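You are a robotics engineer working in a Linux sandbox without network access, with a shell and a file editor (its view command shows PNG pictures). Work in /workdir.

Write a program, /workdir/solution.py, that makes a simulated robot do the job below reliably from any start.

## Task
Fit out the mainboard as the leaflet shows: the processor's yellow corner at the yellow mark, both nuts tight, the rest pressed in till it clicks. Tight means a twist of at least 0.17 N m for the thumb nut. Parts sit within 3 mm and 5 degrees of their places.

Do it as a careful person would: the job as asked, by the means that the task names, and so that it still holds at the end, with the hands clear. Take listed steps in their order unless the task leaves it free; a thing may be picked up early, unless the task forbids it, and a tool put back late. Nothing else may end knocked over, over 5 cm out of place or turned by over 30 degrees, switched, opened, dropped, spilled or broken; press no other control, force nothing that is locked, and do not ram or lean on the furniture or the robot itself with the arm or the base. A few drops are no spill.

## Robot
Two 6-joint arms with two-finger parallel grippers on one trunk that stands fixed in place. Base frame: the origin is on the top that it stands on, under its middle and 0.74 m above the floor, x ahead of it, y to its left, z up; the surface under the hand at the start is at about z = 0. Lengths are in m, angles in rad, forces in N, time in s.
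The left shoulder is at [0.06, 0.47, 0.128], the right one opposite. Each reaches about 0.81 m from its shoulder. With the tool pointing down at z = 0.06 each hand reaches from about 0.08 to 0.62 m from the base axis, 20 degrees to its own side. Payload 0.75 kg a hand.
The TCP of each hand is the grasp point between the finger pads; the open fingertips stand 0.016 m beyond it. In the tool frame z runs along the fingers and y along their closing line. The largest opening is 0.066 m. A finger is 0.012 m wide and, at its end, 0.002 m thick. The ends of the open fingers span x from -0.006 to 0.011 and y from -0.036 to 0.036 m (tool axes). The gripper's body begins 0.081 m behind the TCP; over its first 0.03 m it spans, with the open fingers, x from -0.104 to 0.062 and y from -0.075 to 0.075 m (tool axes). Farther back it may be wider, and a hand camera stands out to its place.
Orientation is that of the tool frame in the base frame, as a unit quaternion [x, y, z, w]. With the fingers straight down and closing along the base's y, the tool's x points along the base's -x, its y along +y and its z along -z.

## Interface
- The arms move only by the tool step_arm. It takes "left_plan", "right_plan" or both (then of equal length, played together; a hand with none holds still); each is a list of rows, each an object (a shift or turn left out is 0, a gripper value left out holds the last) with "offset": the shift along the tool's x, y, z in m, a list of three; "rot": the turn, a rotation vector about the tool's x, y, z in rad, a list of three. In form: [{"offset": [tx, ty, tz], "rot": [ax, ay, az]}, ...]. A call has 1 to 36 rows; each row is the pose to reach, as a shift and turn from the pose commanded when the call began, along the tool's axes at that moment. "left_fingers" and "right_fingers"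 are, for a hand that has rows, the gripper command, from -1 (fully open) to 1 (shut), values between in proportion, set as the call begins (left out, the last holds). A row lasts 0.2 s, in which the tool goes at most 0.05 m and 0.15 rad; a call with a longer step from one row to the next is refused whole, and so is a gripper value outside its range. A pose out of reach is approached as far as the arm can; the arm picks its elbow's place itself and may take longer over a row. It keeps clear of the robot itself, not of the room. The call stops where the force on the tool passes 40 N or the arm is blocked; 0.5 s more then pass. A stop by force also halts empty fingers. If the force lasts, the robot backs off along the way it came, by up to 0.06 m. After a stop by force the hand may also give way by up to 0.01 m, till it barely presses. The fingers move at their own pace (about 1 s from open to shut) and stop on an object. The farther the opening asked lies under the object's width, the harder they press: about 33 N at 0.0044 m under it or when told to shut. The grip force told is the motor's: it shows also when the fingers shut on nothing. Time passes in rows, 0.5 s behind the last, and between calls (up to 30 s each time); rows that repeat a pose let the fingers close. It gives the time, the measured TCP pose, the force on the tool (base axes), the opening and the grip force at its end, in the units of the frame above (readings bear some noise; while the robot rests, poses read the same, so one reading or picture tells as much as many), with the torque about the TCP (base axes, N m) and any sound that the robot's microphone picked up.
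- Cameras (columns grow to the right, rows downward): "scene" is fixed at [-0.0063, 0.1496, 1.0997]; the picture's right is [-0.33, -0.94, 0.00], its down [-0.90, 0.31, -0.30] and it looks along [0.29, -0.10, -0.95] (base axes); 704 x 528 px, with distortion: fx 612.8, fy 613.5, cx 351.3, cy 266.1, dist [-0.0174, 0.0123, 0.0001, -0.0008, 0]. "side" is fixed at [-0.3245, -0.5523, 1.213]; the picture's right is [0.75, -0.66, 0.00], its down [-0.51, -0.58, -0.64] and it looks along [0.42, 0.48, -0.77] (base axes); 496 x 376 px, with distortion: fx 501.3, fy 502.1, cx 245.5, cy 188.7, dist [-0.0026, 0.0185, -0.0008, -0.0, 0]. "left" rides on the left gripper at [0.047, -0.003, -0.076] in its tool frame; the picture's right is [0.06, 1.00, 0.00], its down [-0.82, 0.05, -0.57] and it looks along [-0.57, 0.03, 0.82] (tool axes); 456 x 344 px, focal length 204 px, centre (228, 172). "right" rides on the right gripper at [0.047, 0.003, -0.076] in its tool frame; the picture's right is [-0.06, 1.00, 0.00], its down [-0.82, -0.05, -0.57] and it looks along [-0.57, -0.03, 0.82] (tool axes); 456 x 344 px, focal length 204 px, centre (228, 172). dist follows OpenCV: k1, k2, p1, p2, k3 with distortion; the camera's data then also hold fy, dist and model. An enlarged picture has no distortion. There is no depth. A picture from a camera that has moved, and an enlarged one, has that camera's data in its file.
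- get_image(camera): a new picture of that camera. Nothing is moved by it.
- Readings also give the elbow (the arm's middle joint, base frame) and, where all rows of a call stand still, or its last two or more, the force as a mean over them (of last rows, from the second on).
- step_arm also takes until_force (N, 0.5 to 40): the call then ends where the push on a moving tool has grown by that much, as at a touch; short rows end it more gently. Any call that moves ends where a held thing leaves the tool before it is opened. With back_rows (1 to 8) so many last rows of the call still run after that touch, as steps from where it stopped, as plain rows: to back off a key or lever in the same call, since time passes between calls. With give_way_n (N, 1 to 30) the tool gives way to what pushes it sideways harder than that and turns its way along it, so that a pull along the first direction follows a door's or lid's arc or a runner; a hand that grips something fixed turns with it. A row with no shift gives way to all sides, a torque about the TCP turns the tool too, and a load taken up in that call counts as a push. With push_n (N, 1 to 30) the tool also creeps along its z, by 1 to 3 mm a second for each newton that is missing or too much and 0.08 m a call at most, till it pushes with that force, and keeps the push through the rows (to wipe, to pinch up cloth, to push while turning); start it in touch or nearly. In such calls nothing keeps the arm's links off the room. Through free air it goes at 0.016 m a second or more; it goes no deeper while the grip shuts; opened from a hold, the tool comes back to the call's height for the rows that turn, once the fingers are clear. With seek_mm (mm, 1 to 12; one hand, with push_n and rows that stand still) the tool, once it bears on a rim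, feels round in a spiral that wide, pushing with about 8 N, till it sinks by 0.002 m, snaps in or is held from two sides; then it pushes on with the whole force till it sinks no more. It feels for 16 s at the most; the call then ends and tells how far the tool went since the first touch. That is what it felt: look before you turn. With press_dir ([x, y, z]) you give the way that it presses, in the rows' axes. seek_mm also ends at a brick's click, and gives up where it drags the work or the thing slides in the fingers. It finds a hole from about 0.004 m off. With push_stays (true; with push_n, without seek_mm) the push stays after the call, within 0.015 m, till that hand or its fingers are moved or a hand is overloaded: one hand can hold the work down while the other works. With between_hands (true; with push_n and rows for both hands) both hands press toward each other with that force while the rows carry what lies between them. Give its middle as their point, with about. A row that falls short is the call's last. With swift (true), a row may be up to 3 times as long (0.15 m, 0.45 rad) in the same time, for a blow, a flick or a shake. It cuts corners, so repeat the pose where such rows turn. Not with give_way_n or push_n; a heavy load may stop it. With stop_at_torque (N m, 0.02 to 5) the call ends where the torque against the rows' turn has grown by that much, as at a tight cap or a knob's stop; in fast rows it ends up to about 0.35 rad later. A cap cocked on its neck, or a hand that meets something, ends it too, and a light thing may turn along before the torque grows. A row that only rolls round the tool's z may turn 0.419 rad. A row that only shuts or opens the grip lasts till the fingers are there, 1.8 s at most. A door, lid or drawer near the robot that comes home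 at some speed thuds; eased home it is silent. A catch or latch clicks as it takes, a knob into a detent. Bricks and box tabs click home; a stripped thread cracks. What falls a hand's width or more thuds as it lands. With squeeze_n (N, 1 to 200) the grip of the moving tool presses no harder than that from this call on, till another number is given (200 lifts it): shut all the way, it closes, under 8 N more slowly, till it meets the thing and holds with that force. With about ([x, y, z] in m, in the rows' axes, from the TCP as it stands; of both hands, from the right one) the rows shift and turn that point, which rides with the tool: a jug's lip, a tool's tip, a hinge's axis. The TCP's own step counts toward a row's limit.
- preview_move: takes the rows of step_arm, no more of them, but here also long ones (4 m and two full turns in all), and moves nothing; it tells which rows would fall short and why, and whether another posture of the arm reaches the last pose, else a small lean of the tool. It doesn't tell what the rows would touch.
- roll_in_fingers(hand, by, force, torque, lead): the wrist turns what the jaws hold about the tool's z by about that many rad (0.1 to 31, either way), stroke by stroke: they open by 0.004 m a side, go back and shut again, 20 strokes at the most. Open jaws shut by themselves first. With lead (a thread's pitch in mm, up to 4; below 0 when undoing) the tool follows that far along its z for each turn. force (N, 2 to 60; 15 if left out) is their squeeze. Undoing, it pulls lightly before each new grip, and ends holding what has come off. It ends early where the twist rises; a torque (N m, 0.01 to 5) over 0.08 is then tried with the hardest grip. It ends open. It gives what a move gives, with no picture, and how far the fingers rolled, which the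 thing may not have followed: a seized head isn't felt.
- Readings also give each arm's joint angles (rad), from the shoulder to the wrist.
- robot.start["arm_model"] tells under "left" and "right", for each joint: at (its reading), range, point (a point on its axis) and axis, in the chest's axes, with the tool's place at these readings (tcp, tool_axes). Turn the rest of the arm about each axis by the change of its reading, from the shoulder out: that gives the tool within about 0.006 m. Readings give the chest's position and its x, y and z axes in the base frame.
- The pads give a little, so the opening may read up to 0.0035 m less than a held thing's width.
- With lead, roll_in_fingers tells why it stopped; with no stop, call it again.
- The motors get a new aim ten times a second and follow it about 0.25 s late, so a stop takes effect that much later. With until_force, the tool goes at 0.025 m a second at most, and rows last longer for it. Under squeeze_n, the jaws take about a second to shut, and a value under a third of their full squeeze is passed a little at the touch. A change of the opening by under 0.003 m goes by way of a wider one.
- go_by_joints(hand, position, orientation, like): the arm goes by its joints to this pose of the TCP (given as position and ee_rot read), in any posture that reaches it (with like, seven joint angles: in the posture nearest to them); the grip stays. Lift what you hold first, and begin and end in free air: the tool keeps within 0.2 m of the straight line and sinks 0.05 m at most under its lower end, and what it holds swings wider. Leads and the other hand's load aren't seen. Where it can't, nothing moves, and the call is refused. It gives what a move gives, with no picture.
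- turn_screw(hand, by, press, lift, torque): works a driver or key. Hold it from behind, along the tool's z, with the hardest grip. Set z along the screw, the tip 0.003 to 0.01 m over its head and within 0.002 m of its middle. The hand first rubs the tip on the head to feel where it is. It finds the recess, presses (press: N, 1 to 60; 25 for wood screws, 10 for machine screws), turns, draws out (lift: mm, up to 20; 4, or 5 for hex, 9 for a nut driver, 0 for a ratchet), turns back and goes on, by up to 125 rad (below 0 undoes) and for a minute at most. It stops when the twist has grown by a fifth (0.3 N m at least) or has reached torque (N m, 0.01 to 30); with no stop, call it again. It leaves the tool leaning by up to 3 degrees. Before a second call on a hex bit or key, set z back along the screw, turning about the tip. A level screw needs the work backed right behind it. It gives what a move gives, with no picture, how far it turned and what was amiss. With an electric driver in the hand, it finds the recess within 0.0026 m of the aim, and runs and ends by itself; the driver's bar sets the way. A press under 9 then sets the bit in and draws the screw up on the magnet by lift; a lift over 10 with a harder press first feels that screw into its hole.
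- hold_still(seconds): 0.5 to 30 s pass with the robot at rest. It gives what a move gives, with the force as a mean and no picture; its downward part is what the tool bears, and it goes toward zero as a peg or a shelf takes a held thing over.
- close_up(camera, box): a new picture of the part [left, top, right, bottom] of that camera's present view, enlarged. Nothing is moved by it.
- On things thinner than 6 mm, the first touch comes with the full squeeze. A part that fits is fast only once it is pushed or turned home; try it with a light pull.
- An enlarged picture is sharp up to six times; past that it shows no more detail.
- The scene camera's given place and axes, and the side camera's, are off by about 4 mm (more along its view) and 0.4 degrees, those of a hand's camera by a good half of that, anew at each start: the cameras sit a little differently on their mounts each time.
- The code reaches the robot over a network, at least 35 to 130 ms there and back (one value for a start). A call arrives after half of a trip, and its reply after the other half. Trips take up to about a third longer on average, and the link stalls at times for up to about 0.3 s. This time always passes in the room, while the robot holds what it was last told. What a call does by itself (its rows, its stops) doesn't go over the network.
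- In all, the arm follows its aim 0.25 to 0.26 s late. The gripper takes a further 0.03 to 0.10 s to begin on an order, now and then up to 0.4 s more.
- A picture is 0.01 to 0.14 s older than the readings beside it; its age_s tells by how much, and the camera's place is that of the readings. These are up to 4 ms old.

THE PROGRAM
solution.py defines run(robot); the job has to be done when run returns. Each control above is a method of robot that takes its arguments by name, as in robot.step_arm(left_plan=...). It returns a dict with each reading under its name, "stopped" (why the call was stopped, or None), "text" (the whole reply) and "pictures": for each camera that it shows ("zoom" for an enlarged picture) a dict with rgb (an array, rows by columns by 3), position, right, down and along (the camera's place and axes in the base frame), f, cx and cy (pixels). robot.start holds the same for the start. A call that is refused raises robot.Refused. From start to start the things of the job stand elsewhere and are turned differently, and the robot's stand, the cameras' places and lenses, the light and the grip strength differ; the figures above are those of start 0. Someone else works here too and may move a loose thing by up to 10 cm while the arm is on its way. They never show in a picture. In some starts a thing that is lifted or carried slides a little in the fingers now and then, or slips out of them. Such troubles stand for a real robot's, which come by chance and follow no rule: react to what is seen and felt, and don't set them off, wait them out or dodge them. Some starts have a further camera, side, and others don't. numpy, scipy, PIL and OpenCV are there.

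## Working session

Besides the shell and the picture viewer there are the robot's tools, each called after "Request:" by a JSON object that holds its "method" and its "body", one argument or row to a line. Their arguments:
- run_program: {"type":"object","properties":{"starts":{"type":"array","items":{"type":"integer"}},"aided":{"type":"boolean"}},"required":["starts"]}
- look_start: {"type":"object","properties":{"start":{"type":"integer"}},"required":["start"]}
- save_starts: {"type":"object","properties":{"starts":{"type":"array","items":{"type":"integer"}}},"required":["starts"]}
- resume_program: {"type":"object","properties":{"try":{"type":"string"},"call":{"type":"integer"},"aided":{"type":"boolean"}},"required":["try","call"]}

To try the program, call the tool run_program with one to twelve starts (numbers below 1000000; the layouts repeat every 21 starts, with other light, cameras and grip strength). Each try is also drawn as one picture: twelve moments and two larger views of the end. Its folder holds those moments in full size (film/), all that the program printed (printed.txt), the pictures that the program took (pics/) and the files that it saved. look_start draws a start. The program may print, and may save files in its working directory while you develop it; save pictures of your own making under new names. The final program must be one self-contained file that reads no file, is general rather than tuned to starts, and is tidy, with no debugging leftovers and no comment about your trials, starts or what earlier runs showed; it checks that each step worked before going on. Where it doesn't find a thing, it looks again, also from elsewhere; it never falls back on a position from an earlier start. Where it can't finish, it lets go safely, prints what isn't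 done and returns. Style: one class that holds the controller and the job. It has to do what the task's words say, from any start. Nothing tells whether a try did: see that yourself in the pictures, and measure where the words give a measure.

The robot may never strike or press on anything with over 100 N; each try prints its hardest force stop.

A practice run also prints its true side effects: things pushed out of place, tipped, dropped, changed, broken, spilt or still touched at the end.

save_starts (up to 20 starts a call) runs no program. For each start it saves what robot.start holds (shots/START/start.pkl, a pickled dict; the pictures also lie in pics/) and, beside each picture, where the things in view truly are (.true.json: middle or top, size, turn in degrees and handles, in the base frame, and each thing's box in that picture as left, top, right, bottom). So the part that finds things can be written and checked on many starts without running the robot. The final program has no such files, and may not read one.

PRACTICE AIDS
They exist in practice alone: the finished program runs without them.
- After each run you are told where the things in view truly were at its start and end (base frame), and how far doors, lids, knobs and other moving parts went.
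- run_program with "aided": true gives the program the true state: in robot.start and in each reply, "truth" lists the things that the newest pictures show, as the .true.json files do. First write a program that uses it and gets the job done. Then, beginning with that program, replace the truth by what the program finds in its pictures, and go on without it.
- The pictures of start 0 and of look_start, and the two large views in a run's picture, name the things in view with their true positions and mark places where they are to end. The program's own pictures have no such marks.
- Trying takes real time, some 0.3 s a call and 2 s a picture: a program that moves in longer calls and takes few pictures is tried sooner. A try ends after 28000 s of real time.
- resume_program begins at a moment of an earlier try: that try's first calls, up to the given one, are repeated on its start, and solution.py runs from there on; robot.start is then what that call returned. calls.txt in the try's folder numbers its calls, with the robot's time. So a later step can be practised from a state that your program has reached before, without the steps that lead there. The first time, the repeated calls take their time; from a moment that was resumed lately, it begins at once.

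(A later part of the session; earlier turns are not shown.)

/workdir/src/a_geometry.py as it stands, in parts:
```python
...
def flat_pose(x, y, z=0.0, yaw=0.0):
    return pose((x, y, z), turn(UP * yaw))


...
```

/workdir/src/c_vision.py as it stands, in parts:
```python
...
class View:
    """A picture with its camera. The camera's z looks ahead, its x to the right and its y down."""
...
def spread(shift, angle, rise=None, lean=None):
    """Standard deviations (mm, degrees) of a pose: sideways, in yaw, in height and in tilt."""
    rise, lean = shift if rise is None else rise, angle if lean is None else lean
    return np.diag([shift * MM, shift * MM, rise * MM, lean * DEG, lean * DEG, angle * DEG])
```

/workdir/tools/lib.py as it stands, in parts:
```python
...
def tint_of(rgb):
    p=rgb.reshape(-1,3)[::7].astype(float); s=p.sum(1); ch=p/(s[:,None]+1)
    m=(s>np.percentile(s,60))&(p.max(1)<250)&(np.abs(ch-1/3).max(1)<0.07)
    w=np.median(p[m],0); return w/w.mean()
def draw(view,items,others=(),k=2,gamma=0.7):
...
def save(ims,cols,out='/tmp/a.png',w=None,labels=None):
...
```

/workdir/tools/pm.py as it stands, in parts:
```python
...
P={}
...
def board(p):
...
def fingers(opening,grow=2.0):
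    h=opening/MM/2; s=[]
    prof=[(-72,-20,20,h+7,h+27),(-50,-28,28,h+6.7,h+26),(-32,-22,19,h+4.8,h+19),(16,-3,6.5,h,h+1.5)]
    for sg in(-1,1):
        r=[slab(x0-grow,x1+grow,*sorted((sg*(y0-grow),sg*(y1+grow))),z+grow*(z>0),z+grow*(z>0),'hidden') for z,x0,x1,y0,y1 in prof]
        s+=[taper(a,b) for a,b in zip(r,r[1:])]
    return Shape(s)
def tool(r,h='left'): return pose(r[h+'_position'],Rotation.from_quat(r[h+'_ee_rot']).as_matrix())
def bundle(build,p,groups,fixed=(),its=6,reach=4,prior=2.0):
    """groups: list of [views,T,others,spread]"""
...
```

```bash
cd /workdir; cat src/a_geometry.py; cat src/c_vision.py
```

```text
import cv2
import numpy as np
from scipy.spatial.transform import Rotation

MM = 1e-3
DEG = np.pi / 180
UP = np.array([0.0, 0.0, 1.0])


# ---------------------------------------------------------------- rigid poses

def turn(vector):
    return Rotation.from_rotvec(vector).as_matrix()


def pose(position=(0, 0, 0), rotation=None):
    T = np.eye(4)
    T[:3, 3] = position
    if rotation is not None:
        T[:3, :3] = rotation
    return T


def flat_pose(x, y, z=0.0, yaw=0.0):
    return pose((x, y, z), turn(UP * yaw))


def inv(T):
    return pose(-T[:3, :3].T @ T[:3, 3], T[:3, :3].T)


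def apply(T, points):
    return np.asarray(points) @ T[:3, :3].T + T[:3, 3]


def shifted(T, vector):
    return pose(T[:3, 3] + vector, T[:3, :3])


def nudged(T, step):
    """The pose shifted by step[:3] and turned about its own origin by step[3:], in the outer axes."""
    return pose(T[:3, 3] + step[:3], turn(step[3:]) @ T[:3, :3])


def gap(A, B):
    """The step for which nudged(B, step) is A."""
    return np.r_[A[:3, 3] - B[:3, 3], Rotation.from_matrix(A[:3, :3] @ B[:3, :3].T).as_rotvec()]


def yaw_of(T):
    return np.arctan2(T[1, 0], T[0, 0])


def norm(v):
    return np.linalg.norm(v, axis=-1)


# ---------------------------------------------------------------- shapes

# Colour as seen beside a table of brightness 200, and how far the log of the brightness may stray.
COLOURS = {
    "table": ((200, 200, 200), 0.3), "white": ((215, 215, 215), 0.4), "metal": ((135, 135, 135), 0.7),
    "black": ((42, 42, 42), 0.55), "foam": ((62, 63, 68), 0.45), "blue": ((48, 80, 130), 0.4),
    "gold": ((150, 115, 38), 0.55), "yellow": ((215, 170, 40), 0.5), "orange": ((170, 85, 32), 0.6),
    "red": ((120, 22, 18), 0.6), "green": ((28, 130, 52), 0.55), "moss": ((52, 105, 70), 0.55),
    "purple": ((100, 48, 145), 0.55), "copper": ((165, 110, 75), 0.5), "pins": ((120, 103, 55), 0.5),
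    "hidden": ((0, 0, 0), 9.0),
}
COLOUR_ID = {name: i for i, name in enumerate(COLOURS)}
TABLE, HIDDEN = COLOUR_ID["table"], COLOUR_ID["hidden"]


def prism(outline, z0, z1, colour, smooth=False):
    outline = np.asarray(outline, float)
    return np.c_[outline, np.full(len(outline), z0)], np.c_[outline, np.full(len(outline), z1)], colour, smooth


def slab(x0, x1, y0, y1, z0, z1, colour):
    return prism([(x0, y0), (x1, y0), (x1, y1), (x0, y1)], z0, z1, colour)


def block(x, y, width, depth, z0, z1, colour):
    return slab(x - width / 2, x + width / 2, y - depth / 2, y + depth / 2, z0, z1, colour)


def disc(x, y, radius, z0, z1, colour, sides=16):
    a = np.arange(sides) * 2 * np.pi / sides
    r = radius * (1 + 3.3 / sides ** 2)
    return prism(np.c_[x + r * np.cos(a), y + r * np.sin(a)], z0, z1, colour, True)


def taper(lower, upper):
    """A solid that runs from the bottom outline of one prism to the top outline of another."""
    return lower[0], upper[1], lower[2], lower[3]


class Shape:
    """A rigid thing made of convex solids, given in mm."""

    def __init__(self, solids):
        corners, planes, self.first, edges, colours = [], [], [], [], []
        for low, high, colour, smooth in solids:
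            n, v, p = len(low), len(corners), len(planes)
            low, high = low * MM, high * MM
            corners += [*low, *high]
            sides = np.cross(np.roll(low, -1, 0) - low, high - low)
            normals = np.vstack([sides / norm(sides)[:, None], -UP, UP])
            planes += list(np.c_[normals, np.sum(normals * np.vstack([low, low[0], high[0]]), 1)])
            self.first.append(p)
            colours += [COLOUR_ID[colour]] * (n + 2)
            for i in range(n):
                j = (i + 1) % n
                edges += [(v + i, v + j, p + i, p + n, 0), (v + n + i, v + n + j, p + i, p + n + 1, 0),
                          (v + j, v + n + j, p + i, p + j, smooth)]
        self.solids = solids
        self.corners, self.planes = np.array(corners), np.array(planes)
        self.edges, self.colours = np.array(edges, int), np.array(colours)
        self.last = self.first[1:] + [len(planes)]
        self.bounds = np.array([(np.vstack(s[:2]).min(0), np.vstack(s[:2]).max(0)) for s in solids]) * MM
        self.low, self.high = self.corners.min(0), self.corners.max(0)
        self.middle = (self.low + self.high) / 2

    def cast(self, origin, rays):
        """How far along each ray the shape is first met, and on which of its planes."""
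        far, which = np.full(len(rays), np.inf), np.zeros(len(rays), int)
        towards = self.bounds.mean(1) - origin
        reach = norm(self.bounds[:, 1] - self.bounds[:, 0]) / 2
        near = (towards @ (rays / norm(rays)[:, None]).T) ** 2 > (norm(towards) ** 2 - reach ** 2)[:, None]
        room = self.planes[:, 3] - self.planes[:, :3] @ origin
        for mask, a, b in zip(near, self.first, self.last):
            i = np.flatnonzero(mask)
            if not len(i):
                continue
            slope = rays[i] @ self.planes[a:b, :3].T + 1e-12
            t = room[a:b] / slope
            enter = np.where(slope < 0, t, -np.inf)
            start = enter.max(1)
            hit = (start < np.where(slope > 0, t, np.inf).min(1)) & (start > 0) & (start < far[i])
            far[i[hit]], which[i[hit]] = start[hit], a + enter[hit].argmax(1)
        return far, which

    def distance(self, points):
        """Distance from each point to the shape, each solid taken as its bounding box."""
        outside = np.maximum(self.bounds[:, 0] - points[:, None], points[:, None] - self.bounds[:, 1])
        return (norm(np.maximum(outside, 0)) + np.minimum(outside.max(2), 0)).min(1)


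def cast(things, origin, rays):
    """Distance, colour, normal and number of what each ray meets first among (shape, pose) pairs."""
    far, colour = np.full(len(rays), np.inf), np.full(len(rays), TABLE)
    normal, number = np.zeros((len(rays), 3)), np.full(len(rays), -1)
    for k, (shape, T) in enumerate(things):
        t, which = shape.cast(apply(inv(T), origin), rays @ T[:3, :3])
        hit = t < far
        far[hit], colour[hit], number[hit] = t[hit], shape.colours[which[hit]], k
        normal[hit] = shape.planes[which[hit], :3] @ T[:3, :3].T
    return far, colour, normal, number


# ---------------------------------------------------------------- pictures

def tone(rgb):
    """Chroma and log brightness of white-balanced colours."""
    lifted = rgb + 7.0
    total = lifted.sum(-1)
    return lifted / total[..., None] - 1 / 3, np.log(total / 3)


CHROMA, BRIGHTNESS = tone(np.array([c for c, _ in COLOURS.values()], float))
STRAY = np.array([s for _, s in COLOURS.values()])


def chroma_misfit(chroma, colour):
    """Squared, scaled distance of a chroma from that of a colour, which may be paler or deeper."""
    wanted = CHROMA[colour]
    size = np.sum(wanted * wanted, -1)
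    depth = np.clip(np.sum(chroma * wanted, -1) / (size + 1e-9), 0.55, 1.5)
    return np.sum((chroma - depth[..., None] * wanted) ** 2, -1) / (0.035 ** 2 + 0.03 * size)


class View:
    """A picture with its camera. The camera's z looks ahead, its x to the right and its y down."""

    def __init__(self, picture, tint=(1, 1, 1)):
        self.rgb = picture["rgb"].astype(np.float32) / np.float32(tint)
        self.size = np.array(self.rgb.shape[1::-1])
        self.f, self.centre = picture["f"], np.array([picture["cx"], picture["cy"]])
        axes = np.array([picture["right"], picture["down"], picture["along"]]).T
        self.pose = pose(picture["position"], Rotation.from_matrix(axes).as_matrix())

    def project(self, points):
        local = apply(inv(self.pose), points)
        return self.centre + self.f * local[..., :2] / np.maximum(local[..., 2:], 1e-4)

    def rays(self, pixels):
        flat = (np.asarray(pixels) - self.centre) / self.f
        return np.concatenate([flat, np.ones_like(flat[..., :1])], -1) @ self.pose[:3, :3].T

    def on_level(self, pixels, z):
        rays = self.rays(pixels)
        return self.pose[:3, 3] + rays * (z - self.pose[2, 3]) / np.minimum(rays[..., 2:], -1e-6)

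    def holds(self, pixels, margin=0):
        return np.all((pixels >= margin) & (pixels <= self.size - margin), -1)

    def sample(self, pixels):
        at = (pixels - 0.5).astype(np.float32)
        return cv2.remap(self.rgb, at[..., 0], at[..., 1], cv2.INTER_LINEAR, borderMode=cv2.BORDER_REPLICATE)


class Outline:
    """Points on the edges of a thing that a view should show, with the colours on both sides."""

    def __init__(self, view, shape, T, others=(), spacing=5.0):
        eye = view.pose[:3, 3]
        facing = shape.planes[:, :3] @ apply(inv(T), eye) > shape.planes[:, 3]
        front = facing[shape.edges[:, 2]].astype(int) + facing[shape.edges[:, 3]]
        edges = shape.edges[(front == 1) | ((front == 2) & (shape.edges[:, 4] == 0))]
        ends = apply(T, shape.corners)[edges[:, :2]]
        depth = np.maximum(apply(inv(view.pose), ends)[..., 2].min(1), 0.03)
        length = np.minimum(norm(np.diff(view.project(ends), axis=1)[:, 0]),
                            view.f * norm(ends[:, 1] - ends[:, 0]) / depth)
        count = np.floor(length / spacing + np.arange(len(edges)) * 0.618 % 1).astype(int)
        edge = np.repeat(np.arange(len(edges)), count)
        share = (np.arange(len(edge)) - np.repeat(np.cumsum(count) - count, count) + 0.5) / count[edge]
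        along = (ends[:, 1] - ends[:, 0])[edge]
        points = ends[edge, 0] + along * share[:, None]
        pixels = view.project(points)
        keep = view.holds(pixels, 4)
        edge, share, along, points, pixels = (a[keep] for a in (edge, share, along, points, pixels))
        tangent = view.project(points + along * 1e-3) - pixels
        across = tangent[:, ::-1] * (1, -1) / (norm(tangent)[:, None] + 1e-12)
        rays = np.vstack([points - eye, view.rays(pixels - 1.3 * across), view.rays(pixels + 1.3 * across)])
        far, colour, normal, _ = (a.reshape(3, len(points), *a.shape[1:])
                                  for a in cast([(shape, T), *others], eye, rays))
        crease = colour[1] == colour[2]
        keep = ((far[0] > 1 - 0.3 * MM / norm(points - eye)) & (colour[1:] != HIDDEN).all(0)
                & ~(crease & (np.sum(normal[1] * normal[2], 1) > 0.7)))
        self.view, self.ends, self.share = view, edges[edge[keep], :2], share[keep]
        self.points, self.pixels, self.across = points[keep], pixels[keep], across[keep]
        self.sides = colour[1:, keep]
        contrast = (norm(CHROMA[self.sides[0]] - CHROMA[self.sides[1]]) / 0.1
                    + abs(BRIGHTNESS[self.sides[0]] - BRIGHTNESS[self.sides[1]]))
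        self.weight = np.clip(contrast, 0.25, 1)

    def search(self, reach, most=4):
        """The best colour steps across each point: their offsets in pixels and how well they suit."""
        steps = np.arange(-reach - 3, reach + 4)
        line = self.pixels[:, None] + steps[:, None] * self.across[:, None]
        tangent = self.across[:, None, ::-1] * (1, -1)
        rgb = sum(self.view.sample(line + k * tangent) for k in (-2, -1, 0, 1, 2)) / 5
        slope = norm(rgb[:, 2:] - rgb[:, :-2])
        before, here, after = slope[:, 1:-3], slope[:, 2:-2], slope[:, 3:-1]
        chroma, bright = tone(rgb)
        a, b = self.sides[:, :, None]
        hue = (np.exp(-0.5 * chroma_misfit(chroma[:, 1:-5], a)) + 0.1) * \
              (np.exp(-0.5 * chroma_misfit(chroma[:, 5:-1], b)) + 0.1) / 1.21
        step = bright[:, 5:-1] - bright[:, 1:-5] - BRIGHTNESS[b] + BRIGHTNESS[a]
        shade = np.exp(-0.5 * step ** 2 / (STRAY[a] ** 2 + STRAY[b] ** 2))
        faint = 8 + 0.12 * rgb[:, 3:-3].mean(2)
        merit = hue * shade * here ** 2 / (here ** 2 + faint ** 2) * ((here > before) & (here >= after))
        offset = steps[3:-3] + 0.5 * (before - after) / np.minimum(before - 2 * here + after, -1e-6)
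        best = np.argsort(-merit, 1)[:, :most]
        merit = np.take_along_axis(merit, best, 1)
        return np.where(merit > 0, np.take_along_axis(offset, best, 1), 0), merit

    def slopes(self):
        """Pixels across the edge for each metre that a point moves."""
        local = apply(inv(self.view.pose), self.points)
        inner = np.c_[self.across, -np.sum(self.across * local[:, :2], 1) / local[:, 2]]
        return (self.view.f / local[:, 2:] * inner) @ self.view.pose[:3, :3].T


class Fit:
    """The pose of a thing that best explains its edges in some views, near a guess.

    spread holds, as columns, the steps of one standard deviation that the guess may be off by.
    score is the share of the expected edges that were found; covariance tells what is left unsure.
    """

    def __init__(self, views, shape, guess, spread, others=(), tries=400):
        self.pose, self.score, self.count, self.covariance = guess, 0.0, 0, spread @ spread.T
        random = np.random.RandomState(0)
        state = np.zeros(spread.shape[1])
        for stage in range(4):
            wide = stage < 2 and tries > 0
            slopes, offsets, merits, weights = [], [], [], []
            for view in views:
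                outline = Outline(view, shape, self.pose, others, 8.0 if wide else 4.0)
                if not len(outline.points):
                    continue
                slope = outline.slopes()
                slope = np.c_[slope, np.cross(outline.points - self.pose[:3, 3], slope)] @ spread
                reach = int(np.clip(2.5 * np.percentile(norm(slope), 80) / (1 + 2 * stage), 5, 45)) if wide else 4
                offset, merit = outline.search(reach, 6 if wide else 2)
                slopes.append(slope), offsets.append(offset), merits.append(merit), weights.append(outline.weight)
            if sum(map(len, slopes)) < 8:
                self.score = 0.0
                return
            self.slope, self.offset, self.merit, self.weight = map(np.concatenate, (slopes, offsets, merits, weights))
            self.offset += (self.slope @ state)[:, None]
            self.trust = min(0.35, 60 / self.weight.sum())
            starts, blurs = state[None], (1.2, 0.8, 0.6, 0.6)
            if wide:
                blur = float(np.clip(np.percentile(norm(self.slope), 80) / (3 + 6 * stage), 1.5, 6))
                starts = state + np.vstack([0 * state, random.randn(tries, len(state)) / (1 + 2 * stage)])
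                starts = starts[np.r_[0, np.argsort(-self.likelihood(starts, blur))[:14]]]
                blurs = np.geomspace(blur, 1.0, 8)
            for blur in blurs:
                starts, firmness = self.improve(starts, blur)
            best = np.argmax(self.likelihood(starts, blur))
            state = starts[best]
            self.pose = nudged(guess, spread @ state)
        self.covariance = spread @ np.linalg.inv(firmness[best]) @ spread.T
        self.count = self.weight.sum()
        self.score = np.minimum(2 * self.pulls(state[None], 0.9)[1].max(2)[0], 1) @ self.weight / self.count
        self.surprise = norm(state)

    def pulls(self, states, blur):
        miss = self.offset - (states @ self.slope.T)[:, :, None]
        return miss, self.merit * np.exp(-0.5 * (miss / blur) ** 2)

    def likelihood(self, states, blur):
        found = np.log(0.08 + self.pulls(states, blur)[1].sum(2)) @ self.weight
        return self.trust * found - 0.5 * np.sum(states ** 2, 1)

    def improve(self, states, blur):
        miss, pull = self.pulls(states, blur)
        pull = pull / (0.08 + pull.sum(2, keepdims=True)) * (self.weight * self.trust / blur ** 2)[:, None]
        firmness = np.eye(states.shape[1]) + (self.slope.T * pull.sum(2)[:, None]) @ self.slope
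        force = np.sum(pull * miss, 2) @ self.slope - states
        return states + np.linalg.solve(firmness, force[..., None])[..., 0], firmness


def spread(shift, angle, rise=None, lean=None):
    """Standard deviations (mm, degrees) of a pose: sideways, in yaw, in height and in tilt."""
    rise, lean = shift if rise is None else rise, angle if lean is None else lean
    return np.diag([shift * MM, shift * MM, rise * MM, lean * DEG, lean * DEG, angle * DEG])
```

```bash
cd /workdir; cat tools/lib.py tools/pm.py src/base0.py src/kin0.py tools/lay.py
```

```text
import glob, pickle, sys, time
for f in sorted(glob.glob('/workdir/src/[a-f]_*.py')): exec(compile(open(f).read(),f,'exec'))
np.set_printoptions(precision=2,suppress=True,linewidth=200)
def tint_of(rgb):
    p=rgb.reshape(-1,3)[::7].astype(float); s=p.sum(1); ch=p/(s[:,None]+1)
    m=(s>np.percentile(s,60))&(p.max(1)<250)&(np.abs(ch-1/3).max(1)<0.07)
    w=np.median(p[m],0); return w/w.mean()
def draw(view,items,others=(),k=2,gamma=0.7):
    im=cv2.resize((255*(np.clip(view.rgb,0,255)/255.)**gamma).astype(np.uint8),None,fx=k,fy=k,interpolation=cv2.INTER_CUBIC)
    for n,(shape,T) in enumerate(items):
        o=Outline(view,shape,T,list(others)+[x for j,x in enumerate(items) if j!=n],3.0)
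        if not len(o.points): continue
        off,mer=o.search(3,2); good=(mer*(abs(off)<1.0)).max(1)>0.25
        for p,g in zip(o.pixels,good):
            cv2.circle(im,tuple(np.round((p*k-0.5)*4).astype(int)),2,(0,255,0) if g else (255,0,0),-1,cv2.LINE_8,2)
    return im
def save(ims,cols,out='/tmp/a.png',w=None,labels=None):
    w=w or ims[0].shape[1]; h=w*3//4; o=[]
    for i,im in enumerate(ims):
        s=min(w/im.shape[1],h/im.shape[0]); im=cv2.resize(im,None,fx=s,fy=s,interpolation=cv2.INTER_AREA) if abs(s-1)>.02 else im
        c=np.zeros((h,w,3),np.uint8); c[:im.shape[0],:im.shape[1]]=im[:h,:w,::-1]
        cv2.putText(c,str(labels[i] if labels else i),(4,14),0,.5,(0,0,255),1); o.append(c)
    while len(o)%cols: o.append(o[0]*0)
    cv2.imwrite(out,np.vstack([np.hstack(o[i:i+cols]) for i in range(0,len(o),cols)]))
# parametric models for measuring
from lib import *
P={}
P['board']=dict(pz=8,bz=16,bt=1.6,sc=84.3,sr=3.2,sz=18,px=-82,py=32.5,pp=27.5,pw=20,pd=21,ph=34,cy=82,cx=-23,cp=7.6,cq=11.8,cr=3,ch=24,
 ux=-23,uy=22,so=44,si=39,sf=19,sh=22,sg=18,gw=35,tx=-55,ty=-10.5,tl=9,ss=43,lr=5.5,lh=28,tr=2.5,
 r1=44.5,r2=74.5,ry=18.6,rl=136,rw=8.6,rh=22,ri=3,k1=-48,k2=-76.4,kx=-36.8,kl=88,kw=8.6,kh=22,hx=37,hy=-69,hw=20,hh=18,
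 bx=72.3,by=-68,bw=17,bd=9.5,bh=25,bi=2,ex=20.5,ey=-30,ew=5,eh=18.5,er=1,ep=24,rk=8,kk=-7,kz=20)
def board(p):
    g=type('g',(),p); z=g.bz; s=[block(0,0,200,200,0,g.pz,'metal'),block(0,0,180,180,z-g.bt,z,'blue')]
    s+=[disc(a*g.sc,b*g.sc,g.sr,z,g.sz,'metal') for a in(-1,1) for b in(-1,1)]
    s+=[block(g.px,g.py+k*g.pp,g.pw,g.pd,z,g.ph,'metal') for k in(-1,0,1)]
    s+=[disc(g.cx+a*(g.cq+k*g.cp),g.cy,g.cr,z,g.ch,'metal') for a in(-1,1) for k in range(4)]
    s+=[block(g.ux,g.uy,g.so,g.so,z,g.sf,'black'),block(g.ux,g.uy,g.gw,g.gw,g.sf,g.sf+.1,'pins')]
    w=(g.so-g.si)/2; m=(g.so+g.si)/4
    for a in(-1,1):
        s+=[block(g.ux+a*m,g.uy,w,g.so,g.sf,g.sh,'black')]
        s+=[block(g.ux+b*(g.so+g.sg)/4,g.uy+a*m,(g.so-g.sg)/2,w,g.sf,g.sh,'black') for b in(-1,1)]
        s+=[disc(g.ux,g.uy+a*g.ss,g.lr,z,g.lh,'metal'),disc(g.ux,g.uy+a*g.ss,g.tr,g.lh,50,'metal')]
    s+=[prism([(g.tx,g.ty),(g.tx+g.tl,g.ty),(g.tx,g.ty+g.tl)],z,z+.1,'yellow')]
    for x in(g.r1,g.r2): s+=[block(x,g.ry,g.rw,g.rl,z,g.rh,'black')]
    for y in(g.k1,g.k2): s+=[block(g.kx,y,g.kl,g.kw,z,g.kh,'black')]
    s+=[block(g.hx,g.hy,g.hw,g.hw,z,g.hh,'black'),block(g.bx,g.by,g.bw,g.bd,z,g.bh,'metal'),block(g.bx,g.by,g.bw-2*g.bi,g.bd-2*g.bi,g.bh,g.bh+.05,'black')]
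    s+=[block(g.ex,g.ey,g.ew,g.ew,z,g.eh,'white'),disc(g.ex,g.ey,g.er,g.eh,g.ep,'gold',8)]
    return Shape(s)
def fingers(opening,grow=2.0):
    h=opening/MM/2; s=[]
    prof=[(-72,-20,20,h+7,h+27),(-50,-28,28,h+6.7,h+26),(-32,-22,19,h+4.8,h+19),(16,-3,6.5,h,h+1.5)]
    for sg in(-1,1):
        r=[slab(x0-grow,x1+grow,*sorted((sg*(y0-grow),sg*(y1+grow))),z+grow*(z>0),z+grow*(z>0),'hidden') for z,x0,x1,y0,y1 in prof]
        s+=[taper(a,b) for a,b in zip(r,r[1:])]
    return Shape(s)
def tool(r,h='left'): return pose(r[h+'_position'],Rotation.from_quat(r[h+'_ee_rot']).as_matrix())
def bundle(build,p,groups,fixed=(),its=6,reach=4,prior=2.0):
    """groups: list of [views,T,others,spread]"""
    keys=[k for k in p if k not in fixed]
    for it in range(its):
        sh=build(p); D=np.array([(build({**p,k:p[k]+.01}).corners-sh.corners)/.01 for k in keys])
        H=np.eye(len(keys))/prior**2; b=np.zeros(len(keys)); sc=[]
        for g in groups:
            views,T,others,sp=g; f=Fit(views,sh,T,sp,others,tries=0); g[1]=T=f.pose; sc.append(f.score)
            Js=[];rs=[];ws=[]
            for v in views:
                o=Outline(v,sh,T,others,3.0)
                if not len(o.points): continue
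                blur=max(0.7,reach/2*0.7**it); off,mer=o.search(reach,3); sl=o.slopes()
                pull=mer*np.exp(-.5*(off/blur)**2); pull/=0.08+pull.sum(1,keepdims=True)
                dP=D[:,o.ends[:,0]]*(1-o.share)[:,None]+D[:,o.ends[:,1]]*o.share[:,None]
                Js.append(np.c_[np.einsum('knc,nc->nk',dP,sl@T[:3,:3]),np.c_[sl,np.cross(o.points-T[:3,3],sl)]@sp])
                w=pull.sum(1); rs.append((pull*off).sum(1)/(w+1e-9)); ws.append(w*o.weight*0.3)
            if not Js: continue
            J=np.vstack(Js);r=np.concatenate(rs);w=np.concatenate(ws); A=(J.T*w)@J; c=(J.T*w)@r; n=len(keys)
            Bi=np.linalg.inv(A[n:,n:]+np.eye(sp.shape[1])); H+=A[:n,:n]-A[:n,n:]@Bi@A[n:,:n]; b+=c[:n]-A[:n,n:]@Bi@c[n:]
        d=np.linalg.solve(H,b)
        for k,x in zip(keys,d): p[k]=p[k]+x
    sd=np.sqrt(np.diag(np.linalg.inv(H)))
    print('scores',np.array(sc)); print(', '.join('%s=%.2f%s'%(k,p[k],'?' if s>.15 else '') for k,s in zip(keys,sd)))
    return p
import numpy as np, pickle, time
from scipy.spatial.transform import Rotation as Rot
def T_of(p,R):
    T=np.eye(4); T[:3,:3]=R; T[:3,3]=p; return T
def rv(v): return Rot.from_rotvec(v).as_matrix()
DOWN=np.diag([-1.,1,-1])
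def down(p,yaw=0,tilt=0):
    return T_of(p,rv([0,0,yaw])@DOWN@rv([0,tilt,0]))
class B:
    def __init__(s,robot):
        s.r=robot; s.last=robot.start; s.log=[]
        s.cmd={h:s.pose(h) for h in('left','right')}
    def pose(s,h): return T_of(s.last[h+'_position'],Rot.from_quat(s.last[h+'_ee_rot']).as_matrix())
    def call(s,name,**k):
        t=time.time(); r=getattr(s.r,name)(**k)
        if 'left_position' in r: s.last=r
        s.log.append((name,k,r,{h:s.cmd[h].copy() for h in s.cmd},time.time()-t)); return r
    def move(s,h,T,step=0.03,astep=0.1,hold=0,**k):
        D=np.linalg.inv(s.cmd[h])@T; w=Rot.from_matrix(D[:3,:3]).as_rotvec()
        n=int(max(1,np.ceil(np.linalg.norm(D[:3,3])/step),np.ceil(np.linalg.norm(w)/astep)))
        if n+hold>36:
            s.move(h,s.cmd[h]@T_of(D[:3,3]/2,rv(w/2)),step,astep); return s.move(h,T,step,astep,hold,**k)
        rows=[{'offset':list(D[:3,3]*i/n),'rot':list(w*i/n)} for i in list(range(1,n+1))+[n]*hold]
        s.cmd[h]=T.copy()
        r=s.call('step_arm',**{h+'_plan':rows},**k)
        s.show(h); return r
    def show(s,h):
        P=s.pose(h); T=s.cmd[h]; r=s.last
        print(h,'t',r['time'],'cmd',np.round(T[:3,3]*1e3,1),'err mm',np.round((P[:3,3]-T[:3,3])*1e3,1),'deg',np.round(np.degrees(Rot.from_matrix(P[:3,:3]@T[:3,:3].T).as_rotvec()),2),'F',r[h+'_force'],r['stopped'])
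    def save(s): pickle.dump(s.log,open('log.pkl','wb'))
import numpy as np
from scipy.spatial.transform import Rotation as Rot
def rv(v): return Rot.from_rotvec(v).as_matrix()
class Kin:
    def __init__(s,m,chest):
        k=[i for i,r in enumerate(m['range']) if r[1]>r[0]]; s.k=k
        s.at=np.array(m['at'])[k]; s.rng=np.array(m['range'])[k]
        s.pt=np.array(m['point'])[k]+chest; s.ax=np.array(m['axis'])[k]; s.ax/=np.linalg.norm(s.ax,axis=1)[:,None]
        s.T0=np.eye(4); s.T0[:3,:3]=Rot.from_matrix(np.array(m['tool_axes']).T).as_matrix(); s.T0[:3,3]=np.array(m['tcp'])+chest
    def fk(s,q,jac=False):
        T=np.eye(4); A=[];P=[]
        for a,p,d in zip(s.ax,s.pt,q-s.at):
            A.append(T[:3,:3]@a); P.append(T[:3,:3]@p+T[:3,3])
            R=rv(a*d); M=np.eye(4); M[:3,:3]=R; M[:3,3]=p-R@p; T=T@M
        T=T@s.T0
        if not jac: return T
        A=np.array(A);P=np.array(P)
        return T,np.vstack([np.cross(A,T[:3,3]-P).T,A.T])
    def ik(s,T,q):
        q=q.copy()
        for i in range(30):
            C,J=s.fk(q,True); e=np.r_[T[:3,3]-C[:3,3],Rot.from_matrix(T[:3,:3]@C[:3,:3].T).as_rotvec()]
            q+=np.linalg.solve(J.T@J+1e-6*np.eye(6),J.T@e)
            if np.abs(e).max()<1e-7: break
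        return q
import json, numpy as np, glob
def layout(i):
    seen={}
    for f in glob.glob(f'/workdir/shots/{i}/pics/*.true.json'):
        for t in json.load(open(f))['things']: seen[(t['name'],tuple(t['centre']))]=t
    return list(seen.values())
```

View /workdir/start0/pics/000_scene.png

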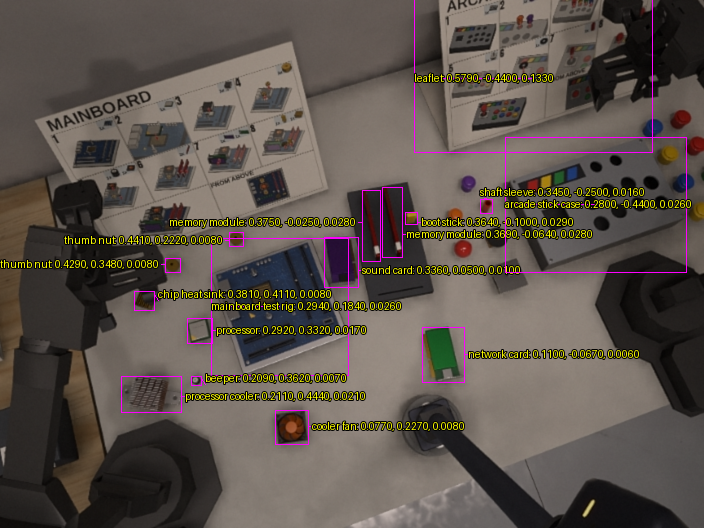

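```bash
cd /workdir; cat shots/0/pics/000_scene.true.json | head -c 3500; ls shots/0/pics; ls runs/007_start3; cat solution.py
```

```text
{"time_s": 0.0, "things": [{"name": "mainboard test rig", "centre": [0.294, 0.184, 0.026], "size": [0.2, 0.2, 0.051], "yaw": -88.0, "tilt": 0, "foot_top_z": [0.0, 0.051], "box": [211, 238, 348, 375]}, {"name": "processor", "centre": [0.292, 0.332, 0.017], "size": [0.038, 0.038, 0.006], "yaw": -93.0, "tilt": 0, "foot_top_z": [0.014, 0.02], "box": [187, 318, 212, 343]}, {"name": "processor cooler", "centre": [0.211, 0.444, 0.021], "size": [0.052, 0.104, 0.042], "yaw": -27.0, "tilt": 0, "foot_top_z": [0.0, 0.043], "box": [121, 376, 181, 412]}, {"name": "thumb nut", "centre": [0.429, 0.348, 0.008], "size": [0.024, 0.024, 0.016], "yaw": 150.0, "tilt": 0, "foot_top_z": [0.0, 0.016], "box": [165, 258, 180, 272]}, {"name": "thumb nut", "centre": [0.441, 0.222, 0.008], "size": [0.024, 0.024, 0.016], "yaw": -19.0, "tilt": 0, "foot_top_z": [0.0, 0.016], "box": [229, 232, 243, 246]}, {"name": "cooler fan", "centre": [0.077, 0.227, 0.008], "size": [0.05, 0.05, 0.015], "yaw": -102.0, "tilt": 0, "foot_top_z": [0.0, 0.015], "box": [275, 410, 308, 444]}, {"name": "memory module", "centre": [0.375, -0.025, 0.028], "size": [0.007, 0.133, 0.036], "yaw": -98.0, "tilt": 0, "foot_top_z": [0.01, 0.046], "box": [362, 190, 380, 261]}, {"name": "memory module", "centre": [0.369, -0.064, 0.028], "size": [0.007, 0.133, 0.036], "yaw": -98.0, "tilt": 0, "foot_top_z": [0.01, 0.046], "box": [382, 187, 402, 257]}, {"name": "network card", "centre": [0.11, -0.067, 0.006], "size": [0.094, 0.016, 0.056], "yaw": -9.0, "tilt": 90, "foot_top_z": [-0.004, 0.016], "box": [422, 327, 464, 382]}, {"name": "sound card", "centre": [0.336, 0.05, 0.01], "size": [0.094, 0.016, 0.056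], "yaw": -10.0, "tilt": 79, "foot_top_z": [-0.005, 0.025], "box": [324, 237, 358, 287]}, {"name": "chip heat sink", "centre": [0.381, 0.411, 0.008], "size": [0.028, 0.028, 0.017], "yaw": -124.0, "tilt": 0, "foot_top_z": [0.0, 0.017], "box": [134, 291, 154, 310]}, {"name": "boot stick", "centre": [0.364, -0.1, 0.029], "size": [0.018, 0.008, 0.047], "yaw": -98.0, "tilt": 0, "foot_top_z": [0.005, 0.052], "box": [405, 212, 417, 224]}, {"name": "beeper", "centre": [0.209, 0.362, 0.007], "size": [0.014, 0.014, 0.013], "yaw": 166.0, "tilt": 0, "foot_top_z": [0.0, 0.013], "box": [191, 376, 201, 385]}, {"name": "arcade stick case", "centre": [0.28, -0.44, 0.026], "size": [0.28, 0.176, 0.052], "yaw": -90.0, "tilt": 0, "foot_top_z": [0.0, 0.052], "box": [505, 137, 686, 272]}, {"name": "leaflet", "centre": [0.579, -0.44, 0.133], "size": [0.42, 0.193, 0.265], "yaw": -90.0, "tilt": 0, "foot_top_z": [0.0, 0.265], "box": [414, -1, 652, 152]}, {"name": "shaft sleeve", "centre": [0.345, -0.25, 0.016], "size": [0.016, 0.016, 0.031], "yaw": -90.0, "tilt": 0, "foot_top_z": [0.0, 0.031], "box": [480, 199, 492, 213]}]}000_left.json
000_left.png
000_left.true.json
000_right.json
000_right.png
000_right.true.json
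000_scene.json
000_scene.png
000_scene.true.json
000_side.json
000_side.png
000_side.true.json
calls.txt
film
film.png
pics
printed.txt
shots.pkl
solution.py
import numpy as np, pickle, time
from scipy.spatial.transform import Rotation as Rot
def T_of(p,R):
    T=np.eye(4); T[:3,:3]=R; T[:3,3]=p; return T
def rv(v): return Rot.from_rotvec(v).as_matrix()
DOWN=np.diag([-1.,1,-1])
def down(p,yaw=0,tilt=0):
    return T_of(p,rv([0,0,yaw])@DOWN@rv([0,tilt,0]))
class B:
    def __init__(s,robot):
        s.r=robot; s.last=robot.start; s.log=[]
        s.cmd={h:s.pose(h) for h in('left','right')}
    def pose(s,h): return T_of(s.last[h+'_position'],Rot.from_quat(s.last[h+'_ee_rot']).as_matrix())
    def call(s,name,**k):
        t=time.time(); r=getattr(s.r,name)(**k)
        if 'left_position' in r: s.last=r
        s.log.append((name,k,r,{h:s.cmd[h].copy() for h in s.cmd},time.time()-t)); return r
    def move(s,h,T,step=0.03,astep=0.1,hold=0,**k):
        D=np.linalg.inv(s.cmd[h])@T; w=Rot.from_matrix(D[:3,:3]).as_rotvec()
        n=int(max(1,np.ceil(np.linalg.norm(D[:3,3])/step),np.ceil(np.linalg.norm(w)/astep)))
        if n+hold>36:
            s.move(h,s.cmd[h]@T_of(D[:3,3]/2,rv(w/2)),step,astep); return s.move(h,T,step,astep,hold,**k)
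        rows=[{'offset':list(D[:3,3]*i/n),'rot':list(w*i/n)} for i in list(range(1,n+1))+[n]*hold]
        s.cmd[h]=T.copy()
        r=s.call('step_arm',**{h+'_plan':rows},**k)
        s.show(h); return r
    def show(s,h):
        P=s.pose(h); T=s.cmd[h]; r=s.last
        print(h,'t',r['time'],'cmd',np.round(T[:3,3]*1e3,1),'err mm',np.round((P[:3,3]-T[:3,3])*1e3,1),'deg',np.round(np.degrees(Rot.from_matrix(P[:3,:3]@T[:3,:3].T).as_rotvec()),2),'F',r[h+'_force'],r['stopped'])
    def save(s): pickle.dump(s.log,open('log.pkl','wb'))
import numpy as np
from scipy.spatial.transform import Rotation as Rot
def rv(v): return Rot.from_rotvec(v).as_matrix()
class Kin:
    def __init__(s,m,chest):
        k=[i for i,r in enumerate(m['range']) if r[1]>r[0]]; s.k=k
        s.at=np.array(m['at'])[k]; s.rng=np.array(m['range'])[k]
        s.pt=np.array(m['point'])[k]+chest; s.ax=np.array(m['axis'])[k]; s.ax/=np.linalg.norm(s.ax,axis=1)[:,None]
        s.T0=np.eye(4); s.T0[:3,:3]=Rot.from_matrix(np.array(m['tool_axes']).T).as_matrix(); s.T0[:3,3]=np.array(m['tcp'])+chest
    def fk(s,q,jac=False):
        T=np.eye(4); A=[];P=[]
        for a,p,d in zip(s.ax,s.pt,q-s.at):
            A.append(T[:3,:3]@a); P.append(T[:3,:3]@p+T[:3,3])
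            R=rv(a*d); M=np.eye(4); M[:3,:3]=R; M[:3,3]=p-R@p; T=T@M
        T=T@s.T0
        if not jac: return T
        A=np.array(A);P=np.array(P)
        return T,np.vstack([np.cross(A,T[:3,3]-P).T,A.T])
    def ik(s,T,q):
        q=q.copy()
        for i in range(30):
            C,J=s.fk(q,True); e=np.r_[T[:3,3]-C[:3,3],Rot.from_matrix(T[:3,:3]@C[:3,:3].T).as_rotvec()]
            q+=np.linalg.solve(J.T@J+1e-6*np.eye(6),J.T@e)
            if np.abs(e).max()<1e-7: break
        return q
def proj(p,X):
    d=np.array(X)-p['position']; z=d@p['along']
    return np.array([p['cx']+p['f']*(d@p['right'])/z,p['cy']+p['f']*(d@p['down'])/z])
def run(robot):
    b=B(robot); b.show=lambda h:None; h='left'
    def gb(T,h='left'):
        r=b.call('go_by_joints',hand=h,position=list(T[:3,3]),orientation=list(Rot.from_matrix(T[:3,:3]).as_quat())); b.cmd[h]=T.copy(); return r
    b.move('right',down([0.3,-0.47,0.3]),step=0.05); shots=[]
    rd=lambda:{k:v for k,v in b.last.items() if k.startswith(h)}
    sc=robot.start['pictures']['scene']; P=np.array([0.33,0.03,0.33]); z=np.array([0.35,-0.93,0])
    d=P-z*0.04-sc['position']; d/=np.linalg.norm(d); z-=d*(z@d); z/=np.linalg.norm(z)
    b.move(h,down([0.3,0.15,0.3],-1.2))
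    for x in (d,np.cross(d,z)):
        T=T_of(P,np.array([x,np.cross(z,x),z]).T)
        b.move(h,T)
        for f in (-1,0.7):
            b.move(h,T,hold=5,left_fingers=f)
            for back,w in ((0.1,200),(0.03,80)):
                u=proj(sc,P-z*back); u=np.clip(u,[w,w*.75],[704-w,528-w*.75])
                shots.append(('scene',None,'grip',robot.close_up(camera='scene',box=[u[0]-w,u[1]-w*.75,u[0]+w,u[1]+w*.75])['pictures']['zoom'],rd()))
    for h in ():
        gb(down([0.17,0.2 if h=='left' else -0.25,0.10],-1.5 if h=='left' else 1.5),h)
        for f in (-1,-0.5,0,0.5,0.8,1):
            b.move(h,b.cmd[h],hold=5,**{h+'_fingers':f})
            shots.append((h,None,'full',robot.get_image(camera=h)['pictures'][h],rd()))
            shots.append((h,None,'z',robot.close_up(camera=h,box=[114,90,342,262])['pictures']['zoom'],rd()))
        gb(down([0.25,0.4 if h=='left' else -0.4,0.25]),h)
    pickle.dump(shots,open('shots.pkl','wb'))
```

```bash
cd /workdir/tools; cat > /tmp/b1.py <<'E'
import sys; sys.path.insert(0,'/workdir/tools')
from pm import *
G=pickle.load(open('/tmp/G.pkl','rb'))
print(len(G),[len(g[0]) for g in G])
t=time.time()
p=bundle(board,dict(P['board']),G,its=6,reach=6,fixed=('bt',))
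print(time.time()-t)
pickle.dump((p,G),open('/tmp/G2.pkl','wb'))
sh=board(p)
save([draw(v,[(sh,G[0][1])],k=1) for v in G[0][0][1:5]],2,'/tmp/a.png')
E
python3 /tmp/b1.py
```

```text
10 [4, 4, 4, 4, 4, 4, 4, 4, 4, 4]
scores [0.57 0.5  0.5  0.52 0.55 0.49 0.63 0.52 0.52 0.45]
pz=4.23, bz=15.90, sc=84.09, sr=3.07, sz=17.10, px=-80.18, py=32.11, pp=27.04, pw=19.50, pd=20.41, ph=31.92, cy=81.21, cx=-22.01, cp=7.49, cq=11.53, cr=2.68, ch=21.92, ux=-22.07, uy=22.02, so=44.17, si=40.10, sf=18.91, sh=21.72, sg=17.88?, gw=34.91, tx=-54.06, ty=-9.93, tl=9.09, ss=43.07, lr=5.25, lh=26.97, tr=2.06, r1=45.01, r2=75.07, ry=18.04, rl=135.71, rw=8.57, rh=22.92, ri=3.00?, k1=-47.99, k2=-76.02, kx=-36.04, kl=87.68, kw=8.67, kh=22.89, hx=37.09, hy=-69.03, hw=19.85, hh=17.73, bx=73.06, by=-68.02, bw=16.72, bd=9.28, bh=28.98, bi=1.09, ex=20.98, ey=-30.01, ew=4.76, eh=18.37, er=1.10, ep=22.73?, rk=8.00?, kk=-7.00?, kz=20.00?
31.847002029418945
```

```bash
cd /workdir/tools; cat > /tmp/b2.py <<'E'
import sys; sys.path.insert(0,'/workdir/tools')
from pm import *
p,G=pickle.load(open('/tmp/G2.pkl','rb'))
sh=board(p)
save([draw(v,[(sh,G[0][1])],k=1) for v in G[0][0][:4]],2,'/tmp/a.png')
E
python3 /tmp/b2.py
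```

```text
(no output)
```

View /tmp/a.png

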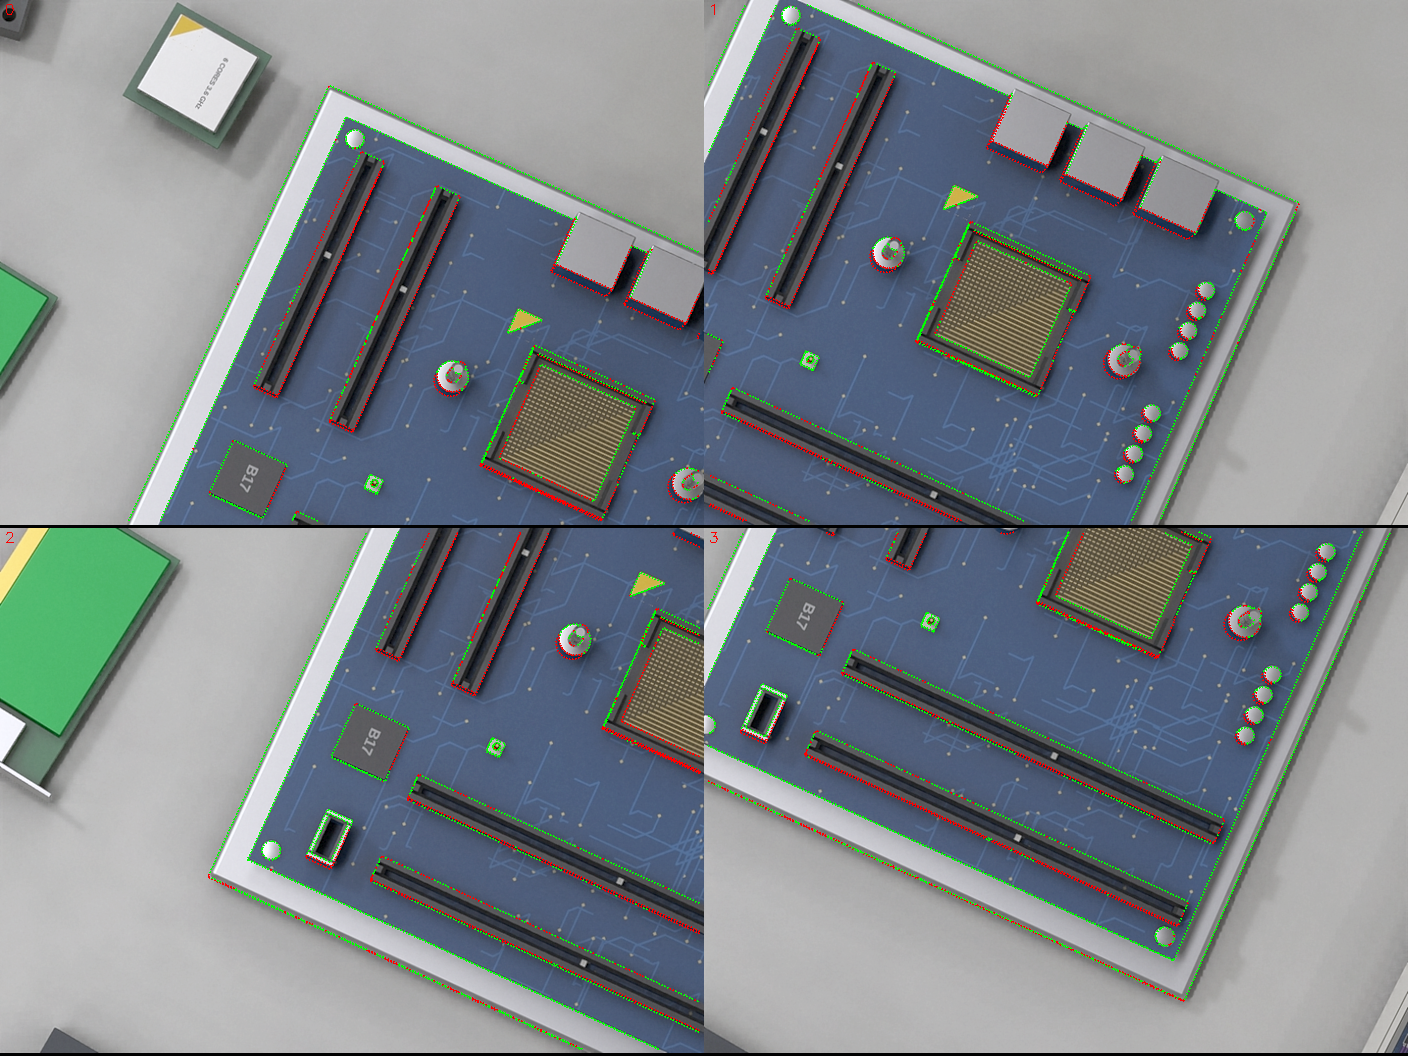

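```bash
cd /workdir/tools; cat > /tmp/b3.py <<'E'
import sys; sys.path.insert(0,'/workdir/tools')
from pm import *
p,G=pickle.load(open('/tmp/G2.pkl','rb'))
sh=board(p)
for st in (12,3):
    S=pickle.load(open(f'/workdir/runs/007_start{st}/shots.pkl','rb'))
    print(st,len(S),[(i,s[2],s[1]['name'][:6] if s[1] else None) for i,s in enumerate(S) if 'full' in str(s[2])])
    print(S[0][1],S[0][4].keys(),S[0][3].keys())
E
python3 /tmp/b3.py
```

```text
12 61 [(0, 'bfull', 'mainbo'), (5, 'bfull', 'mainbo'), (10, 'bfull', 'mainbo'), (15, 'bfull', 'mainbo'), (20, 'bfull', 'mainbo'), (25, 'pfull', 'proces'), (27, 'pfull', 'thumb '), (29, 'pfull', 'thumb '), (31, 'pfull', 'thumb '), (33, 'pfull', 'thumb '), (35, 'pfull', 'cooler'), (37, 'pfull', 'cooler'), (39, 'pfull', 'cooler'), (41, 'pfull', 'memory'), (43, 'pfull', 'memory'), (45, 'pfull', 'memory'), (47, 'pfull', 'memory'), (49, 'pfull', 'networ'), (51, 'pfull', 'sound '), (53, 'pfull', 'chip h'), (55, 'pfull', 'boot s'), (57, 'pfull', 'boot s'), (59, 'pfull', 'beeper')]
{'name': 'mainboard test rig', 'centre': [0.347, 0.144, 0.026], 'size': [0.2, 0.2, 0.051], 'yaw': 2.0, 'tilt': 0, 'foot_top_z': [0.0, 0.051]} dict_keys(['left_position', 'left_ee_rot', 'left_force', 'left_mean force', 'left_torque', 'left_opening', 'left_grip_force', 'left_joint angles', 'left_elbow']) dict_keys(['position', 'right', 'down', 'along', 'f', 'cx', 'cy', 'age_s', 'rgb'])
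3 65 [(0, 'bfull', 'mainbo'), (5, 'bfull', 'mainbo'), (10, 'bfull', 'mainbo'), (15, 'bfull', 'mainbo'), (20, 'bfull', 'mainbo'), (25, 'pfull', 'proces'), (27, 'pfull', 'proces'), (29, 'pfull', 'proces'), (31, 'pfull', 'proces'), (33, 'pfull', 'proces'), (35, 'pfull', 'thumb '), (37, 'pfull', 'thumb '), (39, 'pfull', 'thumb '), (41, 'pfull', 'thumb '), (43, 'pfull', 'cooler'), (45, 'pfull', 'memory'), (47, 'pfull', 'memory'), (49, 'pfull', 'memory'), (51, 'pfull', 'memory'), (53, 'pfull', 'sound '), (55, 'pfull', 'chip h'), (57, 'pfull', 'boot s'), (59, 'pfull', 'boot s'), (61, 'pfull', 'beeper'), (63, 'pfull', 'beeper')]
{'name': 'mainboard test rig', 'centre': [0.33, 0.17, 0.026], 'size': [0.2, 0.2, 0.051], 'yaw': -90.0, 'tilt': 0, 'foot_top_z': [0.0, 0.051]} dict_keys(['left_position', 'left_ee_rot', 'left_force', 'left_mean force', 'left_torque', 'left_opening', 'left_grip_force', 'left_joint angles', 'left_elbow']) dict_keys(['position', 'right', 'down', 'along', 'f', 'cx', 'cy', 'age_s', 'rgb'])
```

```bash
cd /workdir/tools; cat >> pm.py <<'E'
def true_flat(t,z=0): return flat_pose(t['centre'][0],t['centre'][1],z,t['yaw']*DEG)
def hand_groups(st):
    S=pickle.load(open(f'/workdir/runs/007_start{st}/shots.pkl','rb')); out=[]
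    for s in S:
        if 'full' in s[2]:
            if not out: tint=tint_of(s[3]['rgb'])
            out.append(dict(truth=s[1],r=s[4],views=[]))
        out[-1]['views'].append(View(s[3],tint))
    for g in out: g['others']=[(fingers(g['r']['left_opening']),tool(g['r']))]
    return out
def about(sp,centre,T):
    """spread with turns about centre instead of T's origin"""
    M=np.eye(6); d=T[:3,3]-centre; M[:3,3:]=-np.array([[0,-d[2],d[1]],[d[2],0,-d[0]],[-d[1],d[0],0]]); return M@sp
E
cat > /tmp/b3.py <<'E'
import sys; sys.path.insert(0,'/workdir/tools')
from pm import *
p,G=pickle.load(open('/tmp/G2.pkl','rb'))
sh=board(p); ims=[]; H=[]
for st in (12,3):
    for g in hand_groups(st)[:5]:
        T=true_flat(g['truth']); W=tool(g['r'])
        sp=about(spread(6,3),W[:3,3],T); t=time.time()
        f=Fit(g['views'][:1],sh,T,sp,g['others'],tries=2000)
        f2=Fit(g['views'][1:],sh,f.pose,about(spread(1,.5),W[:3,3],T),g['others'])
        true=T@inv(f2.pose)@W
        e=gap(true,W); print(st,W[:3,3]*1e3,'score %.2f %.2f'%(f.score,f2.score),'err mm',e[:3]*1e3,'deg',e[3:]/DEG,'tool deg',W[:3,:3].T@e[3:]/DEG,'%.1fs'%(time.time()-t))
        ims.append(draw(g['views'][0],[(sh,f2.pose)],g['others'],k=1)); H.append([g['views'][1:],f2.pose,g['others'],about(spread(1,.5),W[:3,3],T)])
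save(ims,4,'/tmp/a.png'); pickle.dump(H,open('/tmp/H.pkl','wb'))
E
python3 /tmp/b3.py
```

```text
12 [298.8 186.9 104.8] score 0.65 0.50 err mm [-8.6   2.36  0.2 ] deg [-4.8   1.59  4.44] tool deg [ 2.34 -1.85 -6.03] 0.9s
12 [366.  203.7 104.1] score 0.59 0.47 err mm [4.16 2.3  2.82] deg [-3.39  0.26  5.6 ] tool deg [-3.17 -3.35 -4.66] 0.6s
12 [295.6 110.4 103.5] score 0.63 0.55 err mm [-15.13  -3.92  -7.04] deg [-4.09  2.09  3.38] tool deg [ 0.52  4.07 -3.96] 0.7s
12 [352.3  93.8 110.6] score 0.59 0.56 err mm [-8.   -8.78 -3.38] deg [-3.84  1.15  3.18] tool deg [-2.49  3.69 -2.53] 0.7s
12 [334.4 146.1 124.8] score 0.66 0.60 err mm [-8.86 -3.22  1.17] deg [-3.97  0.83  4.22] tool deg [ 4.49  0.07 -3.76] 0.6s
3 [282.4 212.9 105.5] score 0.60 0.46 err mm [-8.33  3.61 -0.68] deg [-2.91  1.25  2.58] tool deg [ 1.64 -0.89 -3.63] 0.9s
3 [348.7 229.3 105.2] score 0.61 0.50 err mm [3.79 4.68 1.65] deg [-2.69  0.23  3.23] tool deg [-1.98 -2.64 -2.61] 0.7s
3 [278.7 136.2 104.2] score 0.63 0.55 err mm [-11.92  -3.95  -5.93] deg [-2.26  1.91  2.06] tool deg [-0.17  2.87 -2.17] 0.7s
3 [335.4 119.6 112.2] score 0.58 0.59 err mm [-3.58 -7.67 -2.82] deg [-2.61  1.55  1.86] tool deg [-2.32  2.43 -1.18] 0.8s
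3 [317.4 172.1 125.2] score 0.63 0.58 err mm [-7.97 -2.14  1.96] deg [-2.8   1.07  2.32] tool deg [ 3.19  0.52 -1.99] 0.6s
```

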